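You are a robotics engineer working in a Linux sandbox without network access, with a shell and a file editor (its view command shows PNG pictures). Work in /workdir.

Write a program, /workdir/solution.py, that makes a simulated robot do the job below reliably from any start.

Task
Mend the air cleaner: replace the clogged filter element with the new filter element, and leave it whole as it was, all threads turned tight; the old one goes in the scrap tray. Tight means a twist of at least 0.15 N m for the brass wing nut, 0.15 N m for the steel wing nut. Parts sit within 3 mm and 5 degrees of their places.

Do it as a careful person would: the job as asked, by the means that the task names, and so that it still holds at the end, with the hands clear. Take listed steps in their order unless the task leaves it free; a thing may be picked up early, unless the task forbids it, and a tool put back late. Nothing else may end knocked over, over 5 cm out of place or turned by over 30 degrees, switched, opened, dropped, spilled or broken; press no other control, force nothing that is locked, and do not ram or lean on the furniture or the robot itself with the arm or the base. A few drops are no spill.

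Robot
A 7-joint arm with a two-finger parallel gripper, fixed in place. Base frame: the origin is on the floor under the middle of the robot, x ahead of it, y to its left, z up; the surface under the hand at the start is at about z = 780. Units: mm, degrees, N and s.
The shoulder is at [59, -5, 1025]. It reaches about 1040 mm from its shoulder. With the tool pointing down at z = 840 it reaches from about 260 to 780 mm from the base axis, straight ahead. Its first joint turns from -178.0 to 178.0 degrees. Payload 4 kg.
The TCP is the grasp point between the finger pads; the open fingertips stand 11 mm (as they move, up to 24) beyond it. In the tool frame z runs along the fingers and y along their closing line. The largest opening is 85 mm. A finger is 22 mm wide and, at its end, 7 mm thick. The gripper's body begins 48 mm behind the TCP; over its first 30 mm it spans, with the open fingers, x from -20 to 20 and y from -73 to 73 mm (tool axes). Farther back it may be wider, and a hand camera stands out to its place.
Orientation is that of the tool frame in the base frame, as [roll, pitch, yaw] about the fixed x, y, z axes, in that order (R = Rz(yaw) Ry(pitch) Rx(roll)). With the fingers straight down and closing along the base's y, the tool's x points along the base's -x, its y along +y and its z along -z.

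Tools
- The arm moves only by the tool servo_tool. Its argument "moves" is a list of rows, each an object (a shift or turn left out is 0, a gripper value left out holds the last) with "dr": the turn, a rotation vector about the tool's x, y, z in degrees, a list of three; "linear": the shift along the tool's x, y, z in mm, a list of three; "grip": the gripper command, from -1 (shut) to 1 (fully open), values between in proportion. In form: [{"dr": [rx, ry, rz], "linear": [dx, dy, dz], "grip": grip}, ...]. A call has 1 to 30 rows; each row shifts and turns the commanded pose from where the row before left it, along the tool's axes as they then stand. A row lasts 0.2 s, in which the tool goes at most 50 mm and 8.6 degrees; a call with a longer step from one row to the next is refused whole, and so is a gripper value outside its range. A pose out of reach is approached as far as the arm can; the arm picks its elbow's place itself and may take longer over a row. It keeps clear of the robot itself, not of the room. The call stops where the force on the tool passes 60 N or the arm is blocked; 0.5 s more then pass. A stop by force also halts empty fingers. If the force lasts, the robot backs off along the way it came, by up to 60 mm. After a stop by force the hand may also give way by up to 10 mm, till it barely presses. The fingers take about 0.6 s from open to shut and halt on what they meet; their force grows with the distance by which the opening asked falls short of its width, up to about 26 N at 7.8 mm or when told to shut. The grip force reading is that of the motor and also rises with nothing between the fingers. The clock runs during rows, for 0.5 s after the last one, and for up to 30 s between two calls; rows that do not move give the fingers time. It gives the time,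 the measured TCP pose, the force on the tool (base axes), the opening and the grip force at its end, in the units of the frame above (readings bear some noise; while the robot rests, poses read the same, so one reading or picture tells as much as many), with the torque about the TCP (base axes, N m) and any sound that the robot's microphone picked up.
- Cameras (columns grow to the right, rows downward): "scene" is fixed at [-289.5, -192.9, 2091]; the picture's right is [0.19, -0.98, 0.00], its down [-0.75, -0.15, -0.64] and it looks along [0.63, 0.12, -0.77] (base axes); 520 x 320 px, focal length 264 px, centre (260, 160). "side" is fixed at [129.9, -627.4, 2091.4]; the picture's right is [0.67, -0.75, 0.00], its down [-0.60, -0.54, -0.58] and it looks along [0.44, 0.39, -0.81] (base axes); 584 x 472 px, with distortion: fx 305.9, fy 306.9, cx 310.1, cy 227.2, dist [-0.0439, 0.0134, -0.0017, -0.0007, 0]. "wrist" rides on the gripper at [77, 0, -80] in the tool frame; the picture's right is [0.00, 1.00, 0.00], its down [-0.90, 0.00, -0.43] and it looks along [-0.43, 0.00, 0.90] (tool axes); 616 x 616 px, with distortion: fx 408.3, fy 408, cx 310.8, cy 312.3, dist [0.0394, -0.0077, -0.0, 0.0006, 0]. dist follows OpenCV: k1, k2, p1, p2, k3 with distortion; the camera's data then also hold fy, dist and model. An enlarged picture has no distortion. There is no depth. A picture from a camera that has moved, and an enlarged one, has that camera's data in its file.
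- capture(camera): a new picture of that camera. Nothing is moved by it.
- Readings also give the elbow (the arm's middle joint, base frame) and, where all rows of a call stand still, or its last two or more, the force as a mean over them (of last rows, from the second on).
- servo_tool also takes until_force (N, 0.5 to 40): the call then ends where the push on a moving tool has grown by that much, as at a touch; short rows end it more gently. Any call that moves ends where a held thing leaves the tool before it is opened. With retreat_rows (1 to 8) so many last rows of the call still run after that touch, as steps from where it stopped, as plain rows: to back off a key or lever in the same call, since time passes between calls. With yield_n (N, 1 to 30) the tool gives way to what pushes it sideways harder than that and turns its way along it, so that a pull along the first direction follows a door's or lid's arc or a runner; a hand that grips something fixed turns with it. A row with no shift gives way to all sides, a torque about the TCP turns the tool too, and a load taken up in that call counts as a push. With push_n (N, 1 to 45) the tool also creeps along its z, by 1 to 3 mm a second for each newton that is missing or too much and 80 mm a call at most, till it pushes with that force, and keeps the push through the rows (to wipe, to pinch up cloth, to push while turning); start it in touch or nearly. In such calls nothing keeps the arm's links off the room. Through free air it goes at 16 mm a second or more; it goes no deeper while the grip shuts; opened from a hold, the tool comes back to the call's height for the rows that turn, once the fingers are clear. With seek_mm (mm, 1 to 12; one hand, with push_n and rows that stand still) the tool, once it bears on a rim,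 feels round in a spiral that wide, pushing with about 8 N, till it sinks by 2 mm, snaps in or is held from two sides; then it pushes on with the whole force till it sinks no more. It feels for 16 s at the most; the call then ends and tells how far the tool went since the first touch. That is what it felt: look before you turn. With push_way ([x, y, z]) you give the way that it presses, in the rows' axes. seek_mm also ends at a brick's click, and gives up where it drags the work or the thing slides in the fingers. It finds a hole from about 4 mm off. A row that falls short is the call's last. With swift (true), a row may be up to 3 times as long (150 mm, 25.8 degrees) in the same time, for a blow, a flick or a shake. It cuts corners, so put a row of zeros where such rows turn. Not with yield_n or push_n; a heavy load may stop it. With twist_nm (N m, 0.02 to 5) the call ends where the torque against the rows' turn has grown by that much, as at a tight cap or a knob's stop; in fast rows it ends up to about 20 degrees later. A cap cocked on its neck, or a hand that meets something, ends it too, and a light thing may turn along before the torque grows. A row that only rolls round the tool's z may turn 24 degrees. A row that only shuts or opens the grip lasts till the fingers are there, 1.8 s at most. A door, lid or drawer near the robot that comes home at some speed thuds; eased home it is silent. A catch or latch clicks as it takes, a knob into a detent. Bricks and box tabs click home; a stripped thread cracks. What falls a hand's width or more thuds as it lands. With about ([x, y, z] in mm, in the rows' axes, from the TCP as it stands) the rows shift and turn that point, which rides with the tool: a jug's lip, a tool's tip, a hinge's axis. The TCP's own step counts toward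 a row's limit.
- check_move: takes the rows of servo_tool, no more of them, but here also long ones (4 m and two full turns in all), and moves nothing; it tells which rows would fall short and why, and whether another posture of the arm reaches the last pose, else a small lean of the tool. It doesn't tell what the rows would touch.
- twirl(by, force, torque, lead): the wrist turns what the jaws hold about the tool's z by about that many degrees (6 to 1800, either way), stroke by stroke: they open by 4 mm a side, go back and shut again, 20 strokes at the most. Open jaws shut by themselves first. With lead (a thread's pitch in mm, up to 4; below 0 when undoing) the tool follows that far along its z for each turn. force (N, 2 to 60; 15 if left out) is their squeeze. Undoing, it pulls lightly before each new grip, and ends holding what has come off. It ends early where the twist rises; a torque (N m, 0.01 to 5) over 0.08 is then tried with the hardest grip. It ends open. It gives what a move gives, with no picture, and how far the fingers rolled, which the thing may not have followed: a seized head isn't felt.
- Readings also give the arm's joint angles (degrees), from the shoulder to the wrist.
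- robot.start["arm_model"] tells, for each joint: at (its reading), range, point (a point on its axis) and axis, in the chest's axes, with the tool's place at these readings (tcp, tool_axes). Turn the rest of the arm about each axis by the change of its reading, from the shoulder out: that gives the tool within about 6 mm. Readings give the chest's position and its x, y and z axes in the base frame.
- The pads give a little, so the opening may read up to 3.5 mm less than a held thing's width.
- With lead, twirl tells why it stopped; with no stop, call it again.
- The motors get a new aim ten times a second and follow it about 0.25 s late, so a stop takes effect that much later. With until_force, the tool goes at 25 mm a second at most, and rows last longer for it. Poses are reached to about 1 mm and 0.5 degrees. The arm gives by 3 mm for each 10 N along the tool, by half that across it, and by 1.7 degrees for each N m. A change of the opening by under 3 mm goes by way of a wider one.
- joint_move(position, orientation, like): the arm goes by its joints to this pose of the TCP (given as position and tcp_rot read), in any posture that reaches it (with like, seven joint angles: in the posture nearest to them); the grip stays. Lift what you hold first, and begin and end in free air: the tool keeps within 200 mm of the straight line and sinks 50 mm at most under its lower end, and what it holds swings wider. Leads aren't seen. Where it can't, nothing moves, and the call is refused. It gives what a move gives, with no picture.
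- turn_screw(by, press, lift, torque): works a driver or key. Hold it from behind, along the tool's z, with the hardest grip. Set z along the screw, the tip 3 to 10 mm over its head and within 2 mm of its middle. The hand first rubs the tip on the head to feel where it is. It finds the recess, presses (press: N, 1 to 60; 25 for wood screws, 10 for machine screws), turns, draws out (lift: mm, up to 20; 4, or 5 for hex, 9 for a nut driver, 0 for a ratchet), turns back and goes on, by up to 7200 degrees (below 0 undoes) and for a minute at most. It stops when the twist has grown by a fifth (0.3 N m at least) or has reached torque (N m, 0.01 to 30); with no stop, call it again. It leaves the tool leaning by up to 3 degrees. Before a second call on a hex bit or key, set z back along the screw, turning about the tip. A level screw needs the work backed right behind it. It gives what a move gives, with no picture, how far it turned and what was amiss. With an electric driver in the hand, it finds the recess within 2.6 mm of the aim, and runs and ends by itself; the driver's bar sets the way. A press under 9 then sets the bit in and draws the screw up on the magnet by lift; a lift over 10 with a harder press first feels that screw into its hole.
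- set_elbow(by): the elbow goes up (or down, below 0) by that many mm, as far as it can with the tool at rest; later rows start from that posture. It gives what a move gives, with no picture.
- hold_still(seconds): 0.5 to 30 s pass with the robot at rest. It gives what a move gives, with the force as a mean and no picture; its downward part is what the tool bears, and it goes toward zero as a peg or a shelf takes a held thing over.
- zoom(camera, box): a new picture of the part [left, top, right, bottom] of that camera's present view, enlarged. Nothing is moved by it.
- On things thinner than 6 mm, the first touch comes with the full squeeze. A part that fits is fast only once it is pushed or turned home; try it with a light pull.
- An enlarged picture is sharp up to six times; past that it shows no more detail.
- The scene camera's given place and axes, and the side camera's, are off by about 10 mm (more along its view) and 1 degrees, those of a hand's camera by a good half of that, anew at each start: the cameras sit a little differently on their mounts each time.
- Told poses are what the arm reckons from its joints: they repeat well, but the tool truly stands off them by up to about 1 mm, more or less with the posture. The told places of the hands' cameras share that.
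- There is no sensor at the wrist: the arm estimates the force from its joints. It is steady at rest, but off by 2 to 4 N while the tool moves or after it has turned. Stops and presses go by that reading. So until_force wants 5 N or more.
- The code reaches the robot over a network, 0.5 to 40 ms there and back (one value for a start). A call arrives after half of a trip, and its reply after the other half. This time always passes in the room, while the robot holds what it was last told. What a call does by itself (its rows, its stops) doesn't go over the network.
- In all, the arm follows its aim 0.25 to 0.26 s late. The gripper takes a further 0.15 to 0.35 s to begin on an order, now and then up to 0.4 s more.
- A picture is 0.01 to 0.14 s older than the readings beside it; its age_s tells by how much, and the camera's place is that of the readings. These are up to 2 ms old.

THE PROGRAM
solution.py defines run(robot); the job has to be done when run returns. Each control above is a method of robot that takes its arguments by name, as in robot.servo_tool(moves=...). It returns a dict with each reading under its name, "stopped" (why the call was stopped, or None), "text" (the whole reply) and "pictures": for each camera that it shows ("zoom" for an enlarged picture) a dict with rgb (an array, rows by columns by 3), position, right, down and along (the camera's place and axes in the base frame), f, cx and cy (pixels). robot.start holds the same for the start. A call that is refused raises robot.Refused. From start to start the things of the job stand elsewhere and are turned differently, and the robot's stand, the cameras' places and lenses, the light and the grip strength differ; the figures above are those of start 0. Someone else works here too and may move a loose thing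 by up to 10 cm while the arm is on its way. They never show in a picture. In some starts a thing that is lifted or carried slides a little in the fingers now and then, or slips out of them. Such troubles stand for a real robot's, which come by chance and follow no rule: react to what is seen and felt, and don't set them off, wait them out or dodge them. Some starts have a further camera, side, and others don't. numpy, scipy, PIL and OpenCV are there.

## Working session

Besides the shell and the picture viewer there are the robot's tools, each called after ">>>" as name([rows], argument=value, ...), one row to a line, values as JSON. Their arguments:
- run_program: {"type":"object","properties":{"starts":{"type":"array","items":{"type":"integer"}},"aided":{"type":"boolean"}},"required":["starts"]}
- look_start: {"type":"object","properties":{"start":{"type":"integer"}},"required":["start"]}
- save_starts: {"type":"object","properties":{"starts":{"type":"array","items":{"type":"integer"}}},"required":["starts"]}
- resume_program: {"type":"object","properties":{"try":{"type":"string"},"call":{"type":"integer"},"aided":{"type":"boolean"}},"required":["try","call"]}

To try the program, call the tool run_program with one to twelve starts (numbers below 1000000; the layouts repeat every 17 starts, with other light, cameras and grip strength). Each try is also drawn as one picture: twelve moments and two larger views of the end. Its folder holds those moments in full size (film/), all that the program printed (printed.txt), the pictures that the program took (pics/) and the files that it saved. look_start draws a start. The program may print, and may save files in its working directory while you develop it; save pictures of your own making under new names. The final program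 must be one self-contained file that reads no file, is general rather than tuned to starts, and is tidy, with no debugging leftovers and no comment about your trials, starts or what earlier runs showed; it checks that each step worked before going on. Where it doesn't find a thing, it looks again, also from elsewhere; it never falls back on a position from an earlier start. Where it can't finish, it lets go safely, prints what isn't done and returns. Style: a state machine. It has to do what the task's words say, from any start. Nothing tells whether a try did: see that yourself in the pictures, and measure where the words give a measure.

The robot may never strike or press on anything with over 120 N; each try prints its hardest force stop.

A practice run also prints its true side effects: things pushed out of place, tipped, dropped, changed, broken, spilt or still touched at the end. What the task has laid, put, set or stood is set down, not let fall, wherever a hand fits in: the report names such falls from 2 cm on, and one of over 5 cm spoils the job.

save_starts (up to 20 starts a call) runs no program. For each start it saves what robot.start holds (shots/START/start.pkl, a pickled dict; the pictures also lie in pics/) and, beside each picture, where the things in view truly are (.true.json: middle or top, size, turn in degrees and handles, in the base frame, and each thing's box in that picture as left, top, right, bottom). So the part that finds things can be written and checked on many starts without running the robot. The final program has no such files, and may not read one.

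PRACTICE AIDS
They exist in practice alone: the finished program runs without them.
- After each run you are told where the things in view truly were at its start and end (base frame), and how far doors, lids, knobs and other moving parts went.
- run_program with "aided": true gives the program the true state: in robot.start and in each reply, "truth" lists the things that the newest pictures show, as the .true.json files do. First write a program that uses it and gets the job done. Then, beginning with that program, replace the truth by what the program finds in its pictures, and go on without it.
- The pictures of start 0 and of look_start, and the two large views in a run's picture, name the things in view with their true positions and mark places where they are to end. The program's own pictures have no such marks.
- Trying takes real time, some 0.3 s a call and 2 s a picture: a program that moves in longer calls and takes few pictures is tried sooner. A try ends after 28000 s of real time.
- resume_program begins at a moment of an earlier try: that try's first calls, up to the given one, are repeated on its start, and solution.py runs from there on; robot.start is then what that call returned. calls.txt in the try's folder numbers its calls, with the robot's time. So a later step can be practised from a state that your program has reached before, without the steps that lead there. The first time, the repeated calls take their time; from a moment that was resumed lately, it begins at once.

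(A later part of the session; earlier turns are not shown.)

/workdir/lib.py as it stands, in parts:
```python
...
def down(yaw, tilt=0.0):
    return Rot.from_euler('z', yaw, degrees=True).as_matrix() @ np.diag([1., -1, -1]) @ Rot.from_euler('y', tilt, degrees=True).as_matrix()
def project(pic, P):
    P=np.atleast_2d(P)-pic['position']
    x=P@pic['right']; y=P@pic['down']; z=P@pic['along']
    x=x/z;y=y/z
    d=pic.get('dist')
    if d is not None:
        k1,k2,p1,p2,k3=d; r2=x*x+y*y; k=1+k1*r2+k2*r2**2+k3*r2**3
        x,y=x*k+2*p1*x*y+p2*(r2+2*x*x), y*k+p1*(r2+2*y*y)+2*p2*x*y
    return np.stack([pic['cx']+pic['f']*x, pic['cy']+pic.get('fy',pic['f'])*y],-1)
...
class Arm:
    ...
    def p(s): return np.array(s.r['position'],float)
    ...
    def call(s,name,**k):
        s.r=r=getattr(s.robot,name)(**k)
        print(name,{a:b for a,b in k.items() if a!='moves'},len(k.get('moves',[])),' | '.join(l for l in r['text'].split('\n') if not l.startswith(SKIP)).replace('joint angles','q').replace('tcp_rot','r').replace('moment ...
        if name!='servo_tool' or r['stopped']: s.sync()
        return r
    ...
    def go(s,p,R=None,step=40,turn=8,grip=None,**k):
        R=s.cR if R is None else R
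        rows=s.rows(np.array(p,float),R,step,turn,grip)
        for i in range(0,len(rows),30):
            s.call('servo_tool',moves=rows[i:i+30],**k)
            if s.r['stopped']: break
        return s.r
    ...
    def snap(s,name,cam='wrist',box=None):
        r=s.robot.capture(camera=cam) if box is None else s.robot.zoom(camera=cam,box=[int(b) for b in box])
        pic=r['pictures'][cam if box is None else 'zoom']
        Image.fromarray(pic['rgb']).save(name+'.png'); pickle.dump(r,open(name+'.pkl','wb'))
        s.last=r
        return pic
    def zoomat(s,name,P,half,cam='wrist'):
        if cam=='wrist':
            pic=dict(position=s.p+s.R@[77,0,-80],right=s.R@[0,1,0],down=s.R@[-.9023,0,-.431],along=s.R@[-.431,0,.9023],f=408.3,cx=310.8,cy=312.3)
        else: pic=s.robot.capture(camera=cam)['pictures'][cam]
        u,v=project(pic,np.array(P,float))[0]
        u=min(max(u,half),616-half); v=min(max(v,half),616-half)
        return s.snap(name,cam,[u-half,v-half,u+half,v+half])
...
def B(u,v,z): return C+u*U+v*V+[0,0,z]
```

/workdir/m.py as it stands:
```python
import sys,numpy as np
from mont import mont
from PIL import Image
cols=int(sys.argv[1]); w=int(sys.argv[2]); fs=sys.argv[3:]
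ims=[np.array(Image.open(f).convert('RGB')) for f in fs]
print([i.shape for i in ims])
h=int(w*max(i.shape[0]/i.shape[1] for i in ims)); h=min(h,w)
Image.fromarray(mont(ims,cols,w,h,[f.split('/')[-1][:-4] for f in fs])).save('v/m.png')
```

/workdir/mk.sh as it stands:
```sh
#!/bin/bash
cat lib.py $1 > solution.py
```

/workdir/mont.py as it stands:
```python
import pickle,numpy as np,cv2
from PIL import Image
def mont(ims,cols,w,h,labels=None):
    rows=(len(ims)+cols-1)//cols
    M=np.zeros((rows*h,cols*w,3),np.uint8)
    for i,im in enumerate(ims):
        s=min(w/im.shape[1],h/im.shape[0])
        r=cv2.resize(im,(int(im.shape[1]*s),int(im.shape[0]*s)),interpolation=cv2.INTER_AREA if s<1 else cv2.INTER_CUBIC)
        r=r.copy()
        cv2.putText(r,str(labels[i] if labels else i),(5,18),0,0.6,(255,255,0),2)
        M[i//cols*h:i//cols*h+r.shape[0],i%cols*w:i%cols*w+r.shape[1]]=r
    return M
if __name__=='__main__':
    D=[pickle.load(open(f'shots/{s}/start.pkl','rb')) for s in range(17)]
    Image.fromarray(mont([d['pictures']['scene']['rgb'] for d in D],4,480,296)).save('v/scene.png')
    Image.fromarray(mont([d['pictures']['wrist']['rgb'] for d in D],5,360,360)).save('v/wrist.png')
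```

View /workdir/v/m.png

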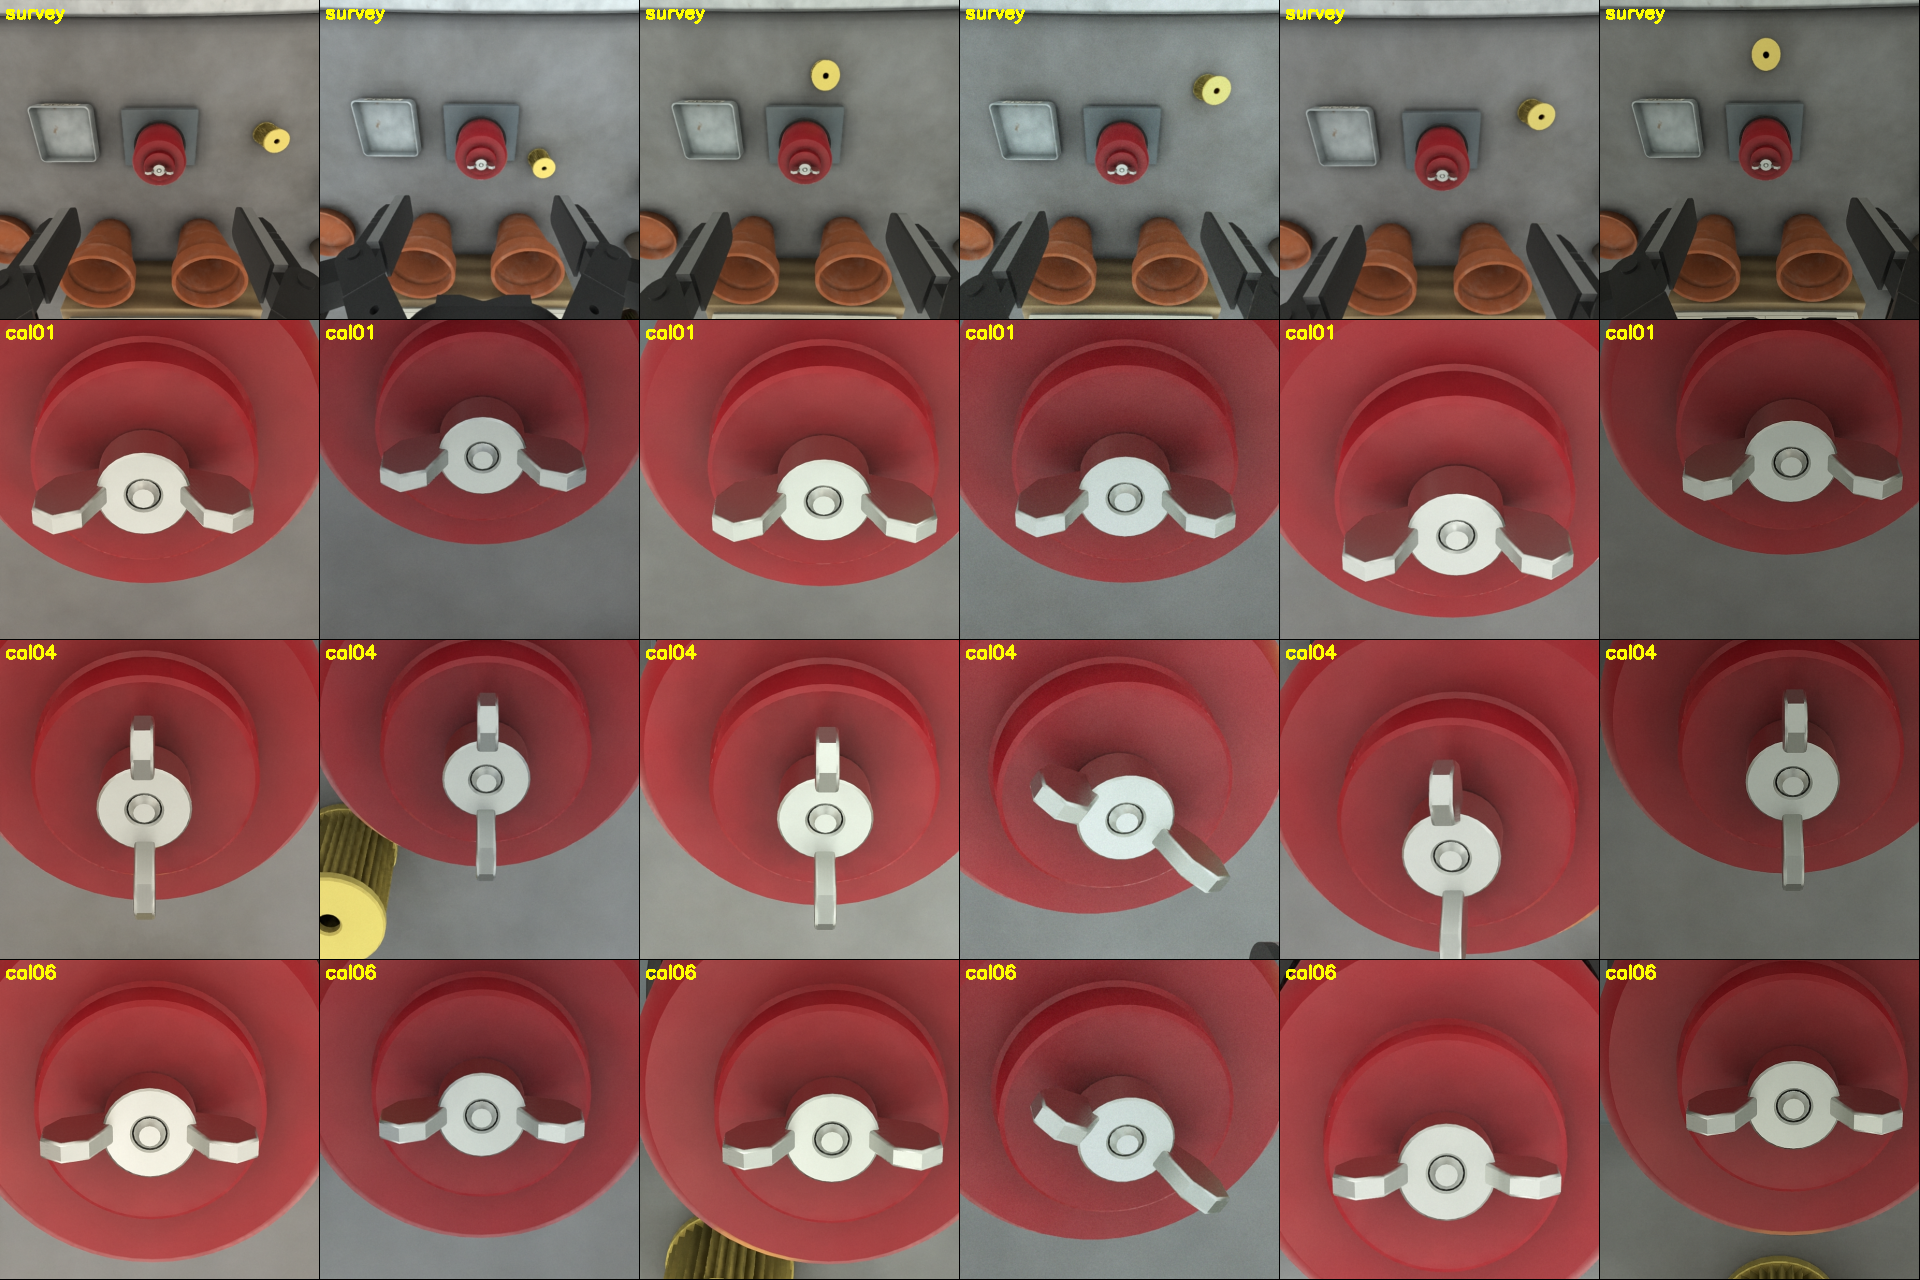

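```bash
cd /workdir; cat > vis.py <<'E'
import numpy as np, cv2
from scipy.optimize import least_squares
from scipy.spatial.transform import Rotation

class View:
    """A picture with its camera; mount is the correction of the camera's place in its own axes."""
    def __init__(self, pic, mount=None):
        self.pic = pic
        self.rgb = pic['rgb']
        axes = np.array([pic['right'], pic['down'], pic['along']], float).T
        self.origin = np.array(pic['position'], float)
        if mount is not None:
            self.origin = self.origin + axes @ mount[:3]
            axes = axes @ Rotation.from_rotvec(mount[3:], degrees=True).as_matrix()
        self.axes = axes
        self.K = np.array([[pic['f'], 0, pic['cx']], [0, pic.get('fy', pic['f']), pic['cy']], [0, 0, 1]], float)
        self.dist = np.array(pic.get('dist', np.zeros(5)), float)
    def project(self, points):
        q = (np.asarray(points, float) - self.origin) @ self.axes
        depth = np.maximum(q[..., 2], 1e-3)
        x, y = q[..., 0] / depth, q[..., 1] / depth
        k1, k2, p1, p2, k3 = self.dist
        r2 = np.minimum(x * x + y * y, 2.5)
        k = 1 + r2 * (k1 + r2 * (k2 + r2 * k3))
        x, y = x * k + 2 * p1 * x * y + p2 * (r2 + 2 * x * x), y * k + p1 * (r2 + 2 * y * y) + 2 * p2 * x * y
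        return np.stack([self.K[0, 0] * x + self.K[0, 2], self.K[1, 1] * y + self.K[1, 2]], -1)
    def ray(self, pixel):
        xy = cv2.undistortPoints(np.array(pixel, float).reshape(-1, 1, 2), self.K, self.dist).reshape(-1, 2)
        return np.c_[xy, np.ones(len(xy))] @ self.axes.T
    def on_plane(self, pixel, z):
        d = self.ray(pixel)
        return self.origin + d * ((z - self.origin[2]) / d[:, 2])[:, None]
    def sample(self, points):
        uv = self.project(points).astype(np.float32)
        h, w = self.rgb.shape[:2]
        inside = (uv[..., 0] > 0) & (uv[..., 0] < w - 1) & (uv[..., 1] > 0) & (uv[..., 1] < h - 1)
        return cv2.remap(self.rgb.astype(np.float32), uv[..., 0], uv[..., 1], cv2.INTER_LINEAR, borderMode=cv2.BORDER_REPLICATE), inside
    def plan(self, centre, half, res):
        n = int(round(half / res))
        g = np.arange(-n, n + 1) * res
        pts = np.stack(np.broadcast_arrays(centre[0] + g[None, :], centre[1] + g[:, None], float(centre[2])), -1)
        img, inside = self.sample(pts)
        return img, inside, pts

def edge_field(img, sigma=1.0, soft=3.0):
    img = cv2.GaussianBlur(img, (0, 0), sigma)
    gx = cv2.Sobel(img, cv2.CV_32F, 1, 0) / 8; gy = cv2.Sobel(img, cv2.CV_32F, 0, 1) / 8
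    xx, yy, xy = (gx * gx).sum(2), (gy * gy).sum(2), (gx * gy).sum(2)
    norm = xx + yy + soft ** 2
    return (xx - yy) / norm, 2 * xy / norm

def ring_map(field, radius_px):
    n = int(radius_px) + 3
    y, x = np.mgrid[-n:n + 1, -n:n + 1].astype(np.float32)
    w = np.maximum(0, 1 - np.abs(np.hypot(x, y) - radius_px)); w /= w.sum()
    a = 2 * np.arctan2(y, x)
    return (cv2.filter2D(field[0], -1, w * np.cos(a), borderType=cv2.BORDER_CONSTANT)
            + cv2.filter2D(field[1], -1, w * np.sin(a), borderType=cv2.BORDER_CONSTANT))

def fit_ring(view, centre, radius, band, free_radius=True):
    centre = np.array(centre, float)
    ang = np.linspace(0, 2 * np.pi, 120, endpoint=False)
    nrm = np.stack([np.cos(ang), np.sin(ang), 0 * ang], -1)
    r = radius
    for width in (band, band / 2):
        d = np.linspace(-width, width, 41)
        prof, inside = view.sample(centre + nrm[:, None] * (r + d)[None, :, None])
        prof = cv2.GaussianBlur(prof, (0, 0), sigmaX=1.5, sigmaY=0.5)
        g = np.linalg.norm(np.gradient(prof, axis=1), axis=2)
        k = g[:, 2:-2].argmax(1) + 2
        i = np.arange(len(k))
        a, b, c = g[i, k - 1], g[i, k], g[i, k + 1]
        ok = inside.all(1) & (b > a) & (b > c) & (b > 0.15 * np.percentile(b, 75))
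        off = r + d[k] + (d[1] - d[0]) * 0.5 * (a - c) / np.minimum(a - 2 * b + c, -1e-6)
        if ok.sum() < 20: return None
        pts = centre[:2] + nrm[ok, :2] * off[ok, None]
        def res(p): return np.linalg.norm(pts - p[:2], axis=1) - (p[2] if free_radius else radius)
        sol = least_squares(res, [*centre[:2], r], loss='cauchy', f_scale=max(0.06, band / 12))
        centre[:2] = sol.x[:2]
        r = sol.x[2] if free_radius else radius
        share = (np.abs(res(sol.x)) < max(0.15, band / 6)).sum() / len(ang)
    return centre, r, share
E
cat > t1.py <<'E'
import pickle,glob,sys
from vis import *
np.set_printoptions(precision=2,suppress=True,linewidth=150)
TR={0:(353.55,-353.55),8:(530.33,-459.62),9:(494.97,-282.84),13:(601.04,-318.2),14:(459.62,-388.91),15:(565.69,-353.55)}
for s in (0,8,9,13,14):
    obs=[]
    for f in sorted(glob.glob(f'runs/013_start{s}/cal*.pkl')):
        r=pickle.load(open(f,'rb')); pic=r['pictures']['zoom']
        if s==0 and f.endswith('00.pkl'): print({k:v for k,v in pic.items() if k!='rgb'}, r['position'])
        v=View(pic)
        img,ins,pts=v.plan([*TR[s],942],26,0.2)
        F=edge_field(img)
        m=ring_map(F,8.8/0.2)+ring_map(F,3.2/.2)
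        k=np.unravel_index(m.argmax(),m.shape)
        c,rad,share=fit_ring(v,pts[k],8.8,1.2)
        obs.append((pic,c,rad,share,r['tcp_rot'][2]))
    def res(p):
        out=[]
        for pic,c,rad,sh,_ in obs:
            v0=View(pic); v=View(pic,p[:6])
            ring=c+rad*np.array([[1,0,0],[-1,0,0],[0,1,0],[0,-1,0.]])
            q=v.on_plane(v0.project(ring),p[8])
            cc=q.mean(0); rr=np.linalg.norm(q-cc,axis=1).mean()
            out+= [cc[0]-p[6],cc[1]-p[7],(rr-p[9])*6]
        return np.r_[out,p[:3]/40,p[3:6]/4,(p[8]-942)*10]
    sol=least_squares(res,[0]*6+[*TR[s],942,8.8])
    print(s,'mount',sol.x[:6],'err',sol.x[6:8]-TR[s],'r',sol.x[9].round(3))
    print(sol.fun[:-7].reshape(-1,3).T, [round(o[3],2) for o in obs])
E
python3 t1.py
```

```text
Traceback (most recent call last):
  File "/workdir/t1.py", line 9, in <module>
    if s==0 and f.endswith('00.pkl'): print({k:v for k,v in pic.items() if k!='rgb'}, r['position'])
                                                                                      ~^^^^^^^^^^^^
KeyError: 'position'
```

```bash
cd /workdir; ls runs/012_start0/film; python3 m.py 2 800 runs/013_start0/film/11* runs/013_start14/film/05*
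```

```text
00_555s.png
01_586s.png
02_586s.png
03_616s.png
04_649s.png
05_649s.png
06_684s.png
07_684s.png
08_720s.png
09_758s.png
10_758s.png
11_794s.png
[(400, 640, 3), (400, 640, 3)]
```

```bash
cd /workdir; sed -i "s/, r\['position'\])/, r.keys(), r['text'])/; s/r\['tcp_rot'\]\[2\]/0/" t1.py; python3 t1.py
```

```text
{'position': array([ 300.8, -298.7, 1141.5]), 'right': array([ 0.71,  0.7 , -0.  ]), 'down': array([ 0.64, -0.64,  0.43]), 'along': array([ 0.3 , -0.31, -0.9 ]), 'f': 2189.7, 'cx': 309.6, 'cy': 478.0, 'age_s': 0.041} dict_keys(['stopped', 'text', '5.36 times; it has an f, cx and cy of its own', 'truth', 'pictures']) 5.36 times; it has an f, cx and cy of its own
0 mount [ 2.92 -0.73 -1.97  0.66 -0.12  0.2 ] err [ 1.01 -1.08] r 8.939
[[ 0.05  0.    0.06  0.04 -0.19 -0.17 -0.11  0.09  0.22  0.15 -0.13]
 [-0.13 -0.14  0.04 -0.12  0.2  -0.11 -0.19  0.07  0.14  0.08  0.16]
 [-0.14  0.21  0.35 -0.03 -0.14 -0.45 -0.19  0.13  0.06  0.07  0.14]] [np.float64(0.8), np.float64(0.77), np.float64(0.76), np.float64(0.78), np.float64(0.75), np.float64(0.69), np.float64(0.78), np.float64(0.78), np.float64(0.75), np.float64(0.75), np.float64(0.78)]
8 mount [-2.91 -7.55  3.53  0.67  0.29  0.56] err [-0.39  0.31] r 8.977
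[[-0.07 -0.12  0.06 -0.04 -0.03 -0.17 -0.    0.05  0.09  0.15  0.09]
 [-0.06 -0.24  0.32 -0.01  0.14 -0.12 -0.02 -0.16  0.11  0.2  -0.15]
 [-0.08  0.29  0.42  0.09 -0.08 -0.37 -0.29 -0.17 -0.17  0.04  0.31]] [np.float64(0.79), np.float64(0.75), np.float64(0.72), np.float64(0.73), np.float64(0.67), np.float64(0.7), np.float64(0.82), np.float64(0.8), np.float64(0.82), np.float64(0.65), np.float64(0.73)]
9 mount [-5.13  2.22 -2.59 -0.25 -0.25  0.24] err [ 0.66 -0.09] r 8.892
[[-0.14  0.22  0.1   0.01 -0.08 -0.06 -0.02 -0.02  0.    0.03 -0.04]
 [ 0.23  0.01  0.02 -0.29 -0.07  0.07  0.05  0.07  0.03 -0.19  0.07]
 [-0.2   0.13  0.23 -0.11  0.07 -0.34 -0.16  0.17  0.06  0.13  0.01]] [np.float64(0.81), np.float64(0.8), np.float64(0.77), np.float64(0.81), np.float64(0.79), np.float64(0.72), np.float64(0.82), np.float64(0.79), np.float64(0.81), np.float64(0.79), np.float64(0.8)]
13 mount [ -1.11   1.82 -13.11  -0.22   0.23  -0.06] err [-0.57  1.5 ] r 8.928
[[-0.09  0.26 -0.11 -0.14 -0.14  0.08 -0.09  0.21 -0.03 -0.03  0.08]
 [ 0.2  -0.07  0.12 -0.29  0.05  0.02  0.02  0.09 -0.11  0.01 -0.05]
 [-0.18  0.11  0.22 -0.05  0.18 -0.31 -0.17  0.02 -0.04  0.13  0.09]] [np.float64(0.82), np.float64(0.81), np.float64(0.78), np.float64(0.83), np.float64(0.84), np.float64(0.76), np.float64(0.78), np.float64(0.78), np.float64(0.81), np.float64(0.83), np.float64(0.8)]
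14 mount [-2.37 -4.8  -0.13 -0.34 -0.76  0.18] err [-0.14  0.27] r 8.933
[[-0.07 -0.03  0.11 -0.13  0.15 -0.08  0.11  0.09 -0.17  0.06 -0.04]
 [ 0.12 -0.14  0.2  -0.28  0.17  0.1  -0.03 -0.17  0.03 -0.08  0.06]
 [-0.2   0.26  0.32 -0.14  0.25 -0.36 -0.23 -0.   -0.09  0.06  0.13]] [np.float64(0.79), np.float64(0.76), np.float64(0.78), np.float64(0.79), np.float64(0.75), np.float64(0.74), np.float64(0.78), np.float64(0.78), np.float64(0.79), np.float64(0.76), np.float64(0.75)]
```

```bash
cd /workdir; cat > e1.py <<'E'
import io,contextlib
def run(robot):
    with open('log.txt','w') as f, contextlib.redirect_stdout(f): main(robot)
def main(robot):
    global C
    a=Arm(robot)
    t=[t for t in robot.start['truth'] if 'cover' in t['name']][0]
    C=np.array([*t['centre'][:2],0])
    az=np.degrees(np.arctan2(C[1],C[0]-60))
    R=down(az,25)
    print(R[:,2])
    a.call('joint_move',position=B(0,-60,1100).tolist(),orientation=Rot.from_matrix(R).as_euler('xyz',degrees=True).tolist(),like=[az,20,0,80,0,60,0])
    a.snap('survey')
    a.go(B(0,0,1000),down(az))
    a.zoomat('h1',B(0,0,1080),35,'side'); a.zoomat('h2',B(0,0,1080),35,'scene')
    a.go(B(0,0,1000),down(az-90))
    a.zoomat('h3',B(0,0,1080),35,'side'); a.zoomat('h4',B(0,0,1080),35,'scene')
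    for step in (8.2,12,15):
        n=int(round(180/step))
        a.call('set_elbow',by=300)
        for k in range(2):
            for sg in (-1,1):
                print(step,a.r['time'],end=' ')
                a.call('servo_tool',moves=[{'dr':[0,0,sg*180/n]}]*n)
E
./mk.sh e1.py
```

```text
(no output)
```

>>> run_program(starts=[15,8], aided=true)

```text
start 15: the program ran to its end; ended at 64 s after 27 calls; force stops 0; side effects: none; picture: runs/014_start15/film.png
truly, at the start (base frame, mm): new filter element middle [611.0, -174.0, 807.0], turned -5.0 degrees; red cover middle [566.0, -353.0, 885.0], turned -135.0 degrees; steel wing nut middle [566.0, -353.0, 942.0], turned -135.0 degrees; air scrap top [424.0, -481.0, 784.0], turned -135.0 degrees
truly, at the end (base frame, mm): new filter element middle [611.0, -174.0, 807.0], turned -5.0 degrees; red cover middle [566.0, -353.0, 885.0], turned -135.0 degrees; steel wing nut middle [566.0, -353.0, 942.0], turned -135.0 degrees; air scrap top [424.0, -481.0, 784.0], turned -135.0 degrees; air cleaner housing middle [566.0, -353.0, 861.0], turned -135.0 degrees; scrap tray middle [424.0, -481.0, 795.0], turned -135.0 degrees; clay plant pot middle [827.0, -474.0, 850.0], turned -135.0 degrees; clay plant pot middle [665.0, -636.0, 850.0], turned -135.0 degrees

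start 8: the program ran to its end; ended at 63 s after 27 calls; force stops 0; side effects: none; picture: runs/014_start8/film.png
truly, at the start (base frame, mm): new filter element middle [613.0, -297.0, 807.0], turned 37.0 degrees; red cover middle [530.0, -460.0, 885.0], turned -135.0 degrees; steel wing nut middle [530.0, -460.0, 942.0], turned -135.0 degrees; air scrap top [389.0, -587.0, 784.0], turned -135.0 degrees
truly, at the end (base frame, mm): new filter element middle [613.0, -297.0, 807.0], turned 37.0 degrees; red cover middle [530.0, -460.0, 885.0], turned -135.0 degrees; steel wing nut middle [530.0, -460.0, 942.0], turned -135.0 degrees; air scrap top [389.0, -587.0, 784.0], turned -135.0 degrees; air cleaner housing middle [530.0, -460.0, 861.0], turned -135.0 degrees; scrap tray middle [389.0, -587.0, 795.0], turned -135.0 degrees; clay plant pot middle [792.0, -580.0, 850.0], turned -135.0 degrees; clay plant pot middle [629.0, -742.0, 850.0], turned -135.0 degrees
```

```bash
cd /workdir; for s in 15 8; do sed 's/| F:.*| q/| q/; s/servo_tool {}//' runs/014_start$s/log.txt | cut -c1-250; done; python3 m.py 5 380 runs/014_start15/{survey,h?}.png runs/014_start8/{survey,h?}.png
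```

```text
[ 0.3466081  -0.24180368 -0.90630779]
joint_move {'position': [523.5735931288071, -310.57359312880715, 1100.0], 'orientation': [180.0, -25.00000000000001, -34.90072438495232], 'like': [np.float64(-34.900724384952326), 20, 0, 80, 0, 60, 0]} 0 p: [523.6, -310.9, 1100.2] | r: [179.7, -25.1,
 4 p: [566.0, -352.8, 999.4] | r: [-179.5, 0.2, -35.1] | q: [-34.8, 46.2, 1.4, 45.2, -1.5, 88.9, 0.7]
 12 p: [565.8, -352.4, 999.4] | r: [179.9, 0.5, -125.1] | q: [-28.2, 46.3, 19.4, 46.1, -14.4, 89.4, -83.1]
set_elbow {'by': 300} 0 p: [565.9, -351.9, 999.4] | r: [-180.0, 0.5, -124.9] | q: [-28.1, 46.2, 19.4, 46.2, -14.3, 89.4, -82.9] | out of reach, approached as far as the arm can: row 1
8.2 14.6  22 p: [565.5, -352.3, 999.3] | r: [-180.0, -0.2, 54.9] | q: [-40.5, 46.8, -15.0, 45.4, 10.6, 88.8, 84.8]
8.2 19.6  22 p: [566.0, -352.2, 999.6] | r: [179.9, 0.4, -125.2] | q: [-27.5, 46.5, 21.0, 45.9, -15.4, 89.8, -82.7]
8.2 24.7  22 p: [565.7, -352.3, 999.4] | r: [-180.0, -0.1, 54.9] | q: [-40.5, 46.9, -15.3, 45.2, 11.0, 89.0, 84.6]
8.2 29.6  22 p: [565.7, -352.0, 999.4] | r: [-180.0, 0.2, -125.1] | q: [-27.4, 46.2, 20.8, 46.4, -15.0, 89.4, -82.8]
set_elbow {'by': 300} 0 p: [565.8, -352.0, 999.2] | r: [180.0, 0.2, -124.9] | q: [-27.4, 46.3, 20.8, 46.3, -15.0, 89.4, -82.6] | out of reach, approached as far as the arm can: row 1
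12 35.4  15 p: [565.4, -353.0, 999.8] | r: [-180.0, -0.1, 55.2] | q: [-40.8, 47.0, -16.1, 45.1, 11.6, 89.0, 84.7]
12 38.9  15 p: [565.6, -351.9, 999.5] | r: [-179.8, 0.3, -125.1] | q: [-27.7, 45.9, 20.1, 46.9, -14.7, 88.8, -82.8]
12 42.4  15 p: [566.2, -351.8, 999.6] | r: [-179.9, -0.1, 55.1] | q: [-40.1, 46.9, -14.5, 45.0, 10.4, 89.1, 85.0]
12 45.9  15 p: [566.3, -351.5, 999.8] | r: [179.9, 0.6, -125.5] | q: [-28.2, 46.3, 19.3, 46.1, -14.4, 89.5, -83.6]
set_elbow {'by': 300} 0 p: [565.9, -351.8, 999.9] | r: [179.9, 0.6, -125.3] | q: [-28.2, 46.3, 19.2, 46.0, -14.3, 89.6, -83.3] | out of reach, approached as far as the arm can: row 1
15 50.3  12 p: [565.7, -352.1, 999.9] | r: [-179.9, -0.1, 55.0] | q: [-49.4, 51.9, -45.6, 44.4, 34.2, 93.2, 74.4]
15 53.9  12 p: [566.1, -352.1, 999.7] | r: [179.8, 0.1, -125.2] | q: [-18.5, 50.2, 48.5, 46.5, -35.2, 94.3, -73.7]
15 57.1  12 p: [566.0, -351.9, 998.9] | r: [180.0, -0.3, 55.1] | q: [-49.9, 52.2, -47.0, 44.5, 35.1, 93.3, 74.0]
15 60.3  12 p: [566.1, -351.5, 1000.3] | r: [-180.0, 0.4, -125.2] | q: [-19.6, 49.2, 44.7, 46.8, -32.6, 93.2, -74.7]
[ 0.30203207 -0.29560586 -0.90630779]
joint_move {'position': [487.57359312880715, -417.57359312880715, 1100.0], 'orientation': [180.0, -24.999999999999996, -44.383940091600756], 'like': [np.float64(-44.38394009160077), 20, 0, 80, 0, 60, 0]} 0 p: [487.6, -417.7, 1100.1] | r: [-179.7, -25
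 4 p: [530.1, -460.4, 999.3] | r: [179.8, 0.0, -44.5] | q: [-43.7, 55.5, 3.4, 26.0, -2.6, 98.5, 0.8]
 12 p: [529.7, -459.6, 999.5] | r: [-180.0, -0.1, -134.5] | q: [-41.1, 55.3, 15.3, 26.8, -12.5, 98.7, -86.4]
set_elbow {'by': 300} 0 p: [529.4, -459.8, 999.5] | r: [179.9, -0.1, -134.3] | q: [-41.2, 55.3, 15.3, 26.8, -12.5, 98.7, -86.2] | out of reach, approached as far as the arm can: row 1
8.2 12.4  22 p: [529.7, -460.5, 1000.6] | r: [179.9, 0.2, 45.8] | q: [-46.1, 55.7, -7.9, 26.0, 6.8, 98.4, 88.4]
8.2 17.3  22 p: [529.7, -460.2, 998.9] | r: [-179.9, -0.4, -134.5] | q: [-40.8, 55.2, 15.9, 27.2, -12.8, 98.4, -86.3]
8.2 22.2  22 p: [529.5, -460.7, 1000.6] | r: [179.9, 0.3, 45.8] | q: [-46.0, 55.7, -7.6, 26.0, 6.6, 98.4, 88.5]
8.2 27.2  22 p: [529.4, -460.4, 999.7] | r: [180.0, -0.1, -134.3] | q: [-41.1, 55.4, 16.1, 26.5, -13.2, 98.9, -86.0]
set_elbow {'by': 300} 0 p: [529.4, -460.4, 1000.0] | r: [180.0, -0.1, -134.1] | q: [-41.1, 55.4, 16.0, 26.4, -13.2, 99.0, -85.8] | out of reach, approached as far as the arm can: row 1
12 33.0  15 p: [529.1, -460.3, 1000.1] | r: [179.8, 0.2, 45.8] | q: [-46.1, 55.4, -7.3, 26.6, 6.3, 98.0, 88.6]
12 36.6  15 p: [529.7, -460.2, 1000.0] | r: [-179.8, -0.2, -134.2] | q: [-40.8, 55.0, 16.7, 27.4, -13.6, 98.2, -85.8]
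12 40.3  15 p: [529.2, -460.5, 999.7] | r: [179.9, 0.0, 45.8] | q: [-46.0, 55.6, -7.0, 26.3, 5.9, 98.2, 88.7]
12 44.0  15 p: [529.9, -460.1, 999.4] | r: [-179.8, -0.3, -134.5] | q: [-40.7, 55.2, 16.8, 27.2, -13.6, 98.3, -86.1]
set_elbow {'by': 300} 0 p: [529.8, -460.2, 999.6] | r: [-179.8, -0.3, -134.3] | q: [-40.7, 55.2, 16.8, 27.2, -13.5, 98.4, -85.9] | out of reach, approached as far as the arm can: row 1
15 48.5  12 p: [529.4, -459.9, 999.4] | r: [-180.0, 0.3, 45.9] | q: [-47.1, 55.9, -13.2, 26.2, 11.3, 98.4, 87.3]
15 52.2  12 p: [529.8, -460.4, 999.5] | r: [-179.9, -0.1, -134.4] | q: [-40.2, 55.5, 19.7, 26.8, -16.2, 98.9, -85.3]
15 55.9  12 p: [529.2, -460.2, 998.9] | r: [179.8, 0.2, 45.9] | q: [-47.2, 55.7, -13.0, 26.7, 11.0, 97.9, 87.3]
15 59.5  12 p: [529.6, -460.8, 999.6] | r: [-179.9, -0.3, -134.6] | q: [-40.0, 55.4, 20.7, 26.9, -16.9, 98.9, -85.2]
[(616, 616, 3), (475, 584, 3), (320, 520, 3), (475, 584, 3), (320, 520, 3), (616, 616, 3), (475, 584, 3), (320, 520, 3), (475, 584, 3), (320, 520, 3)]
```

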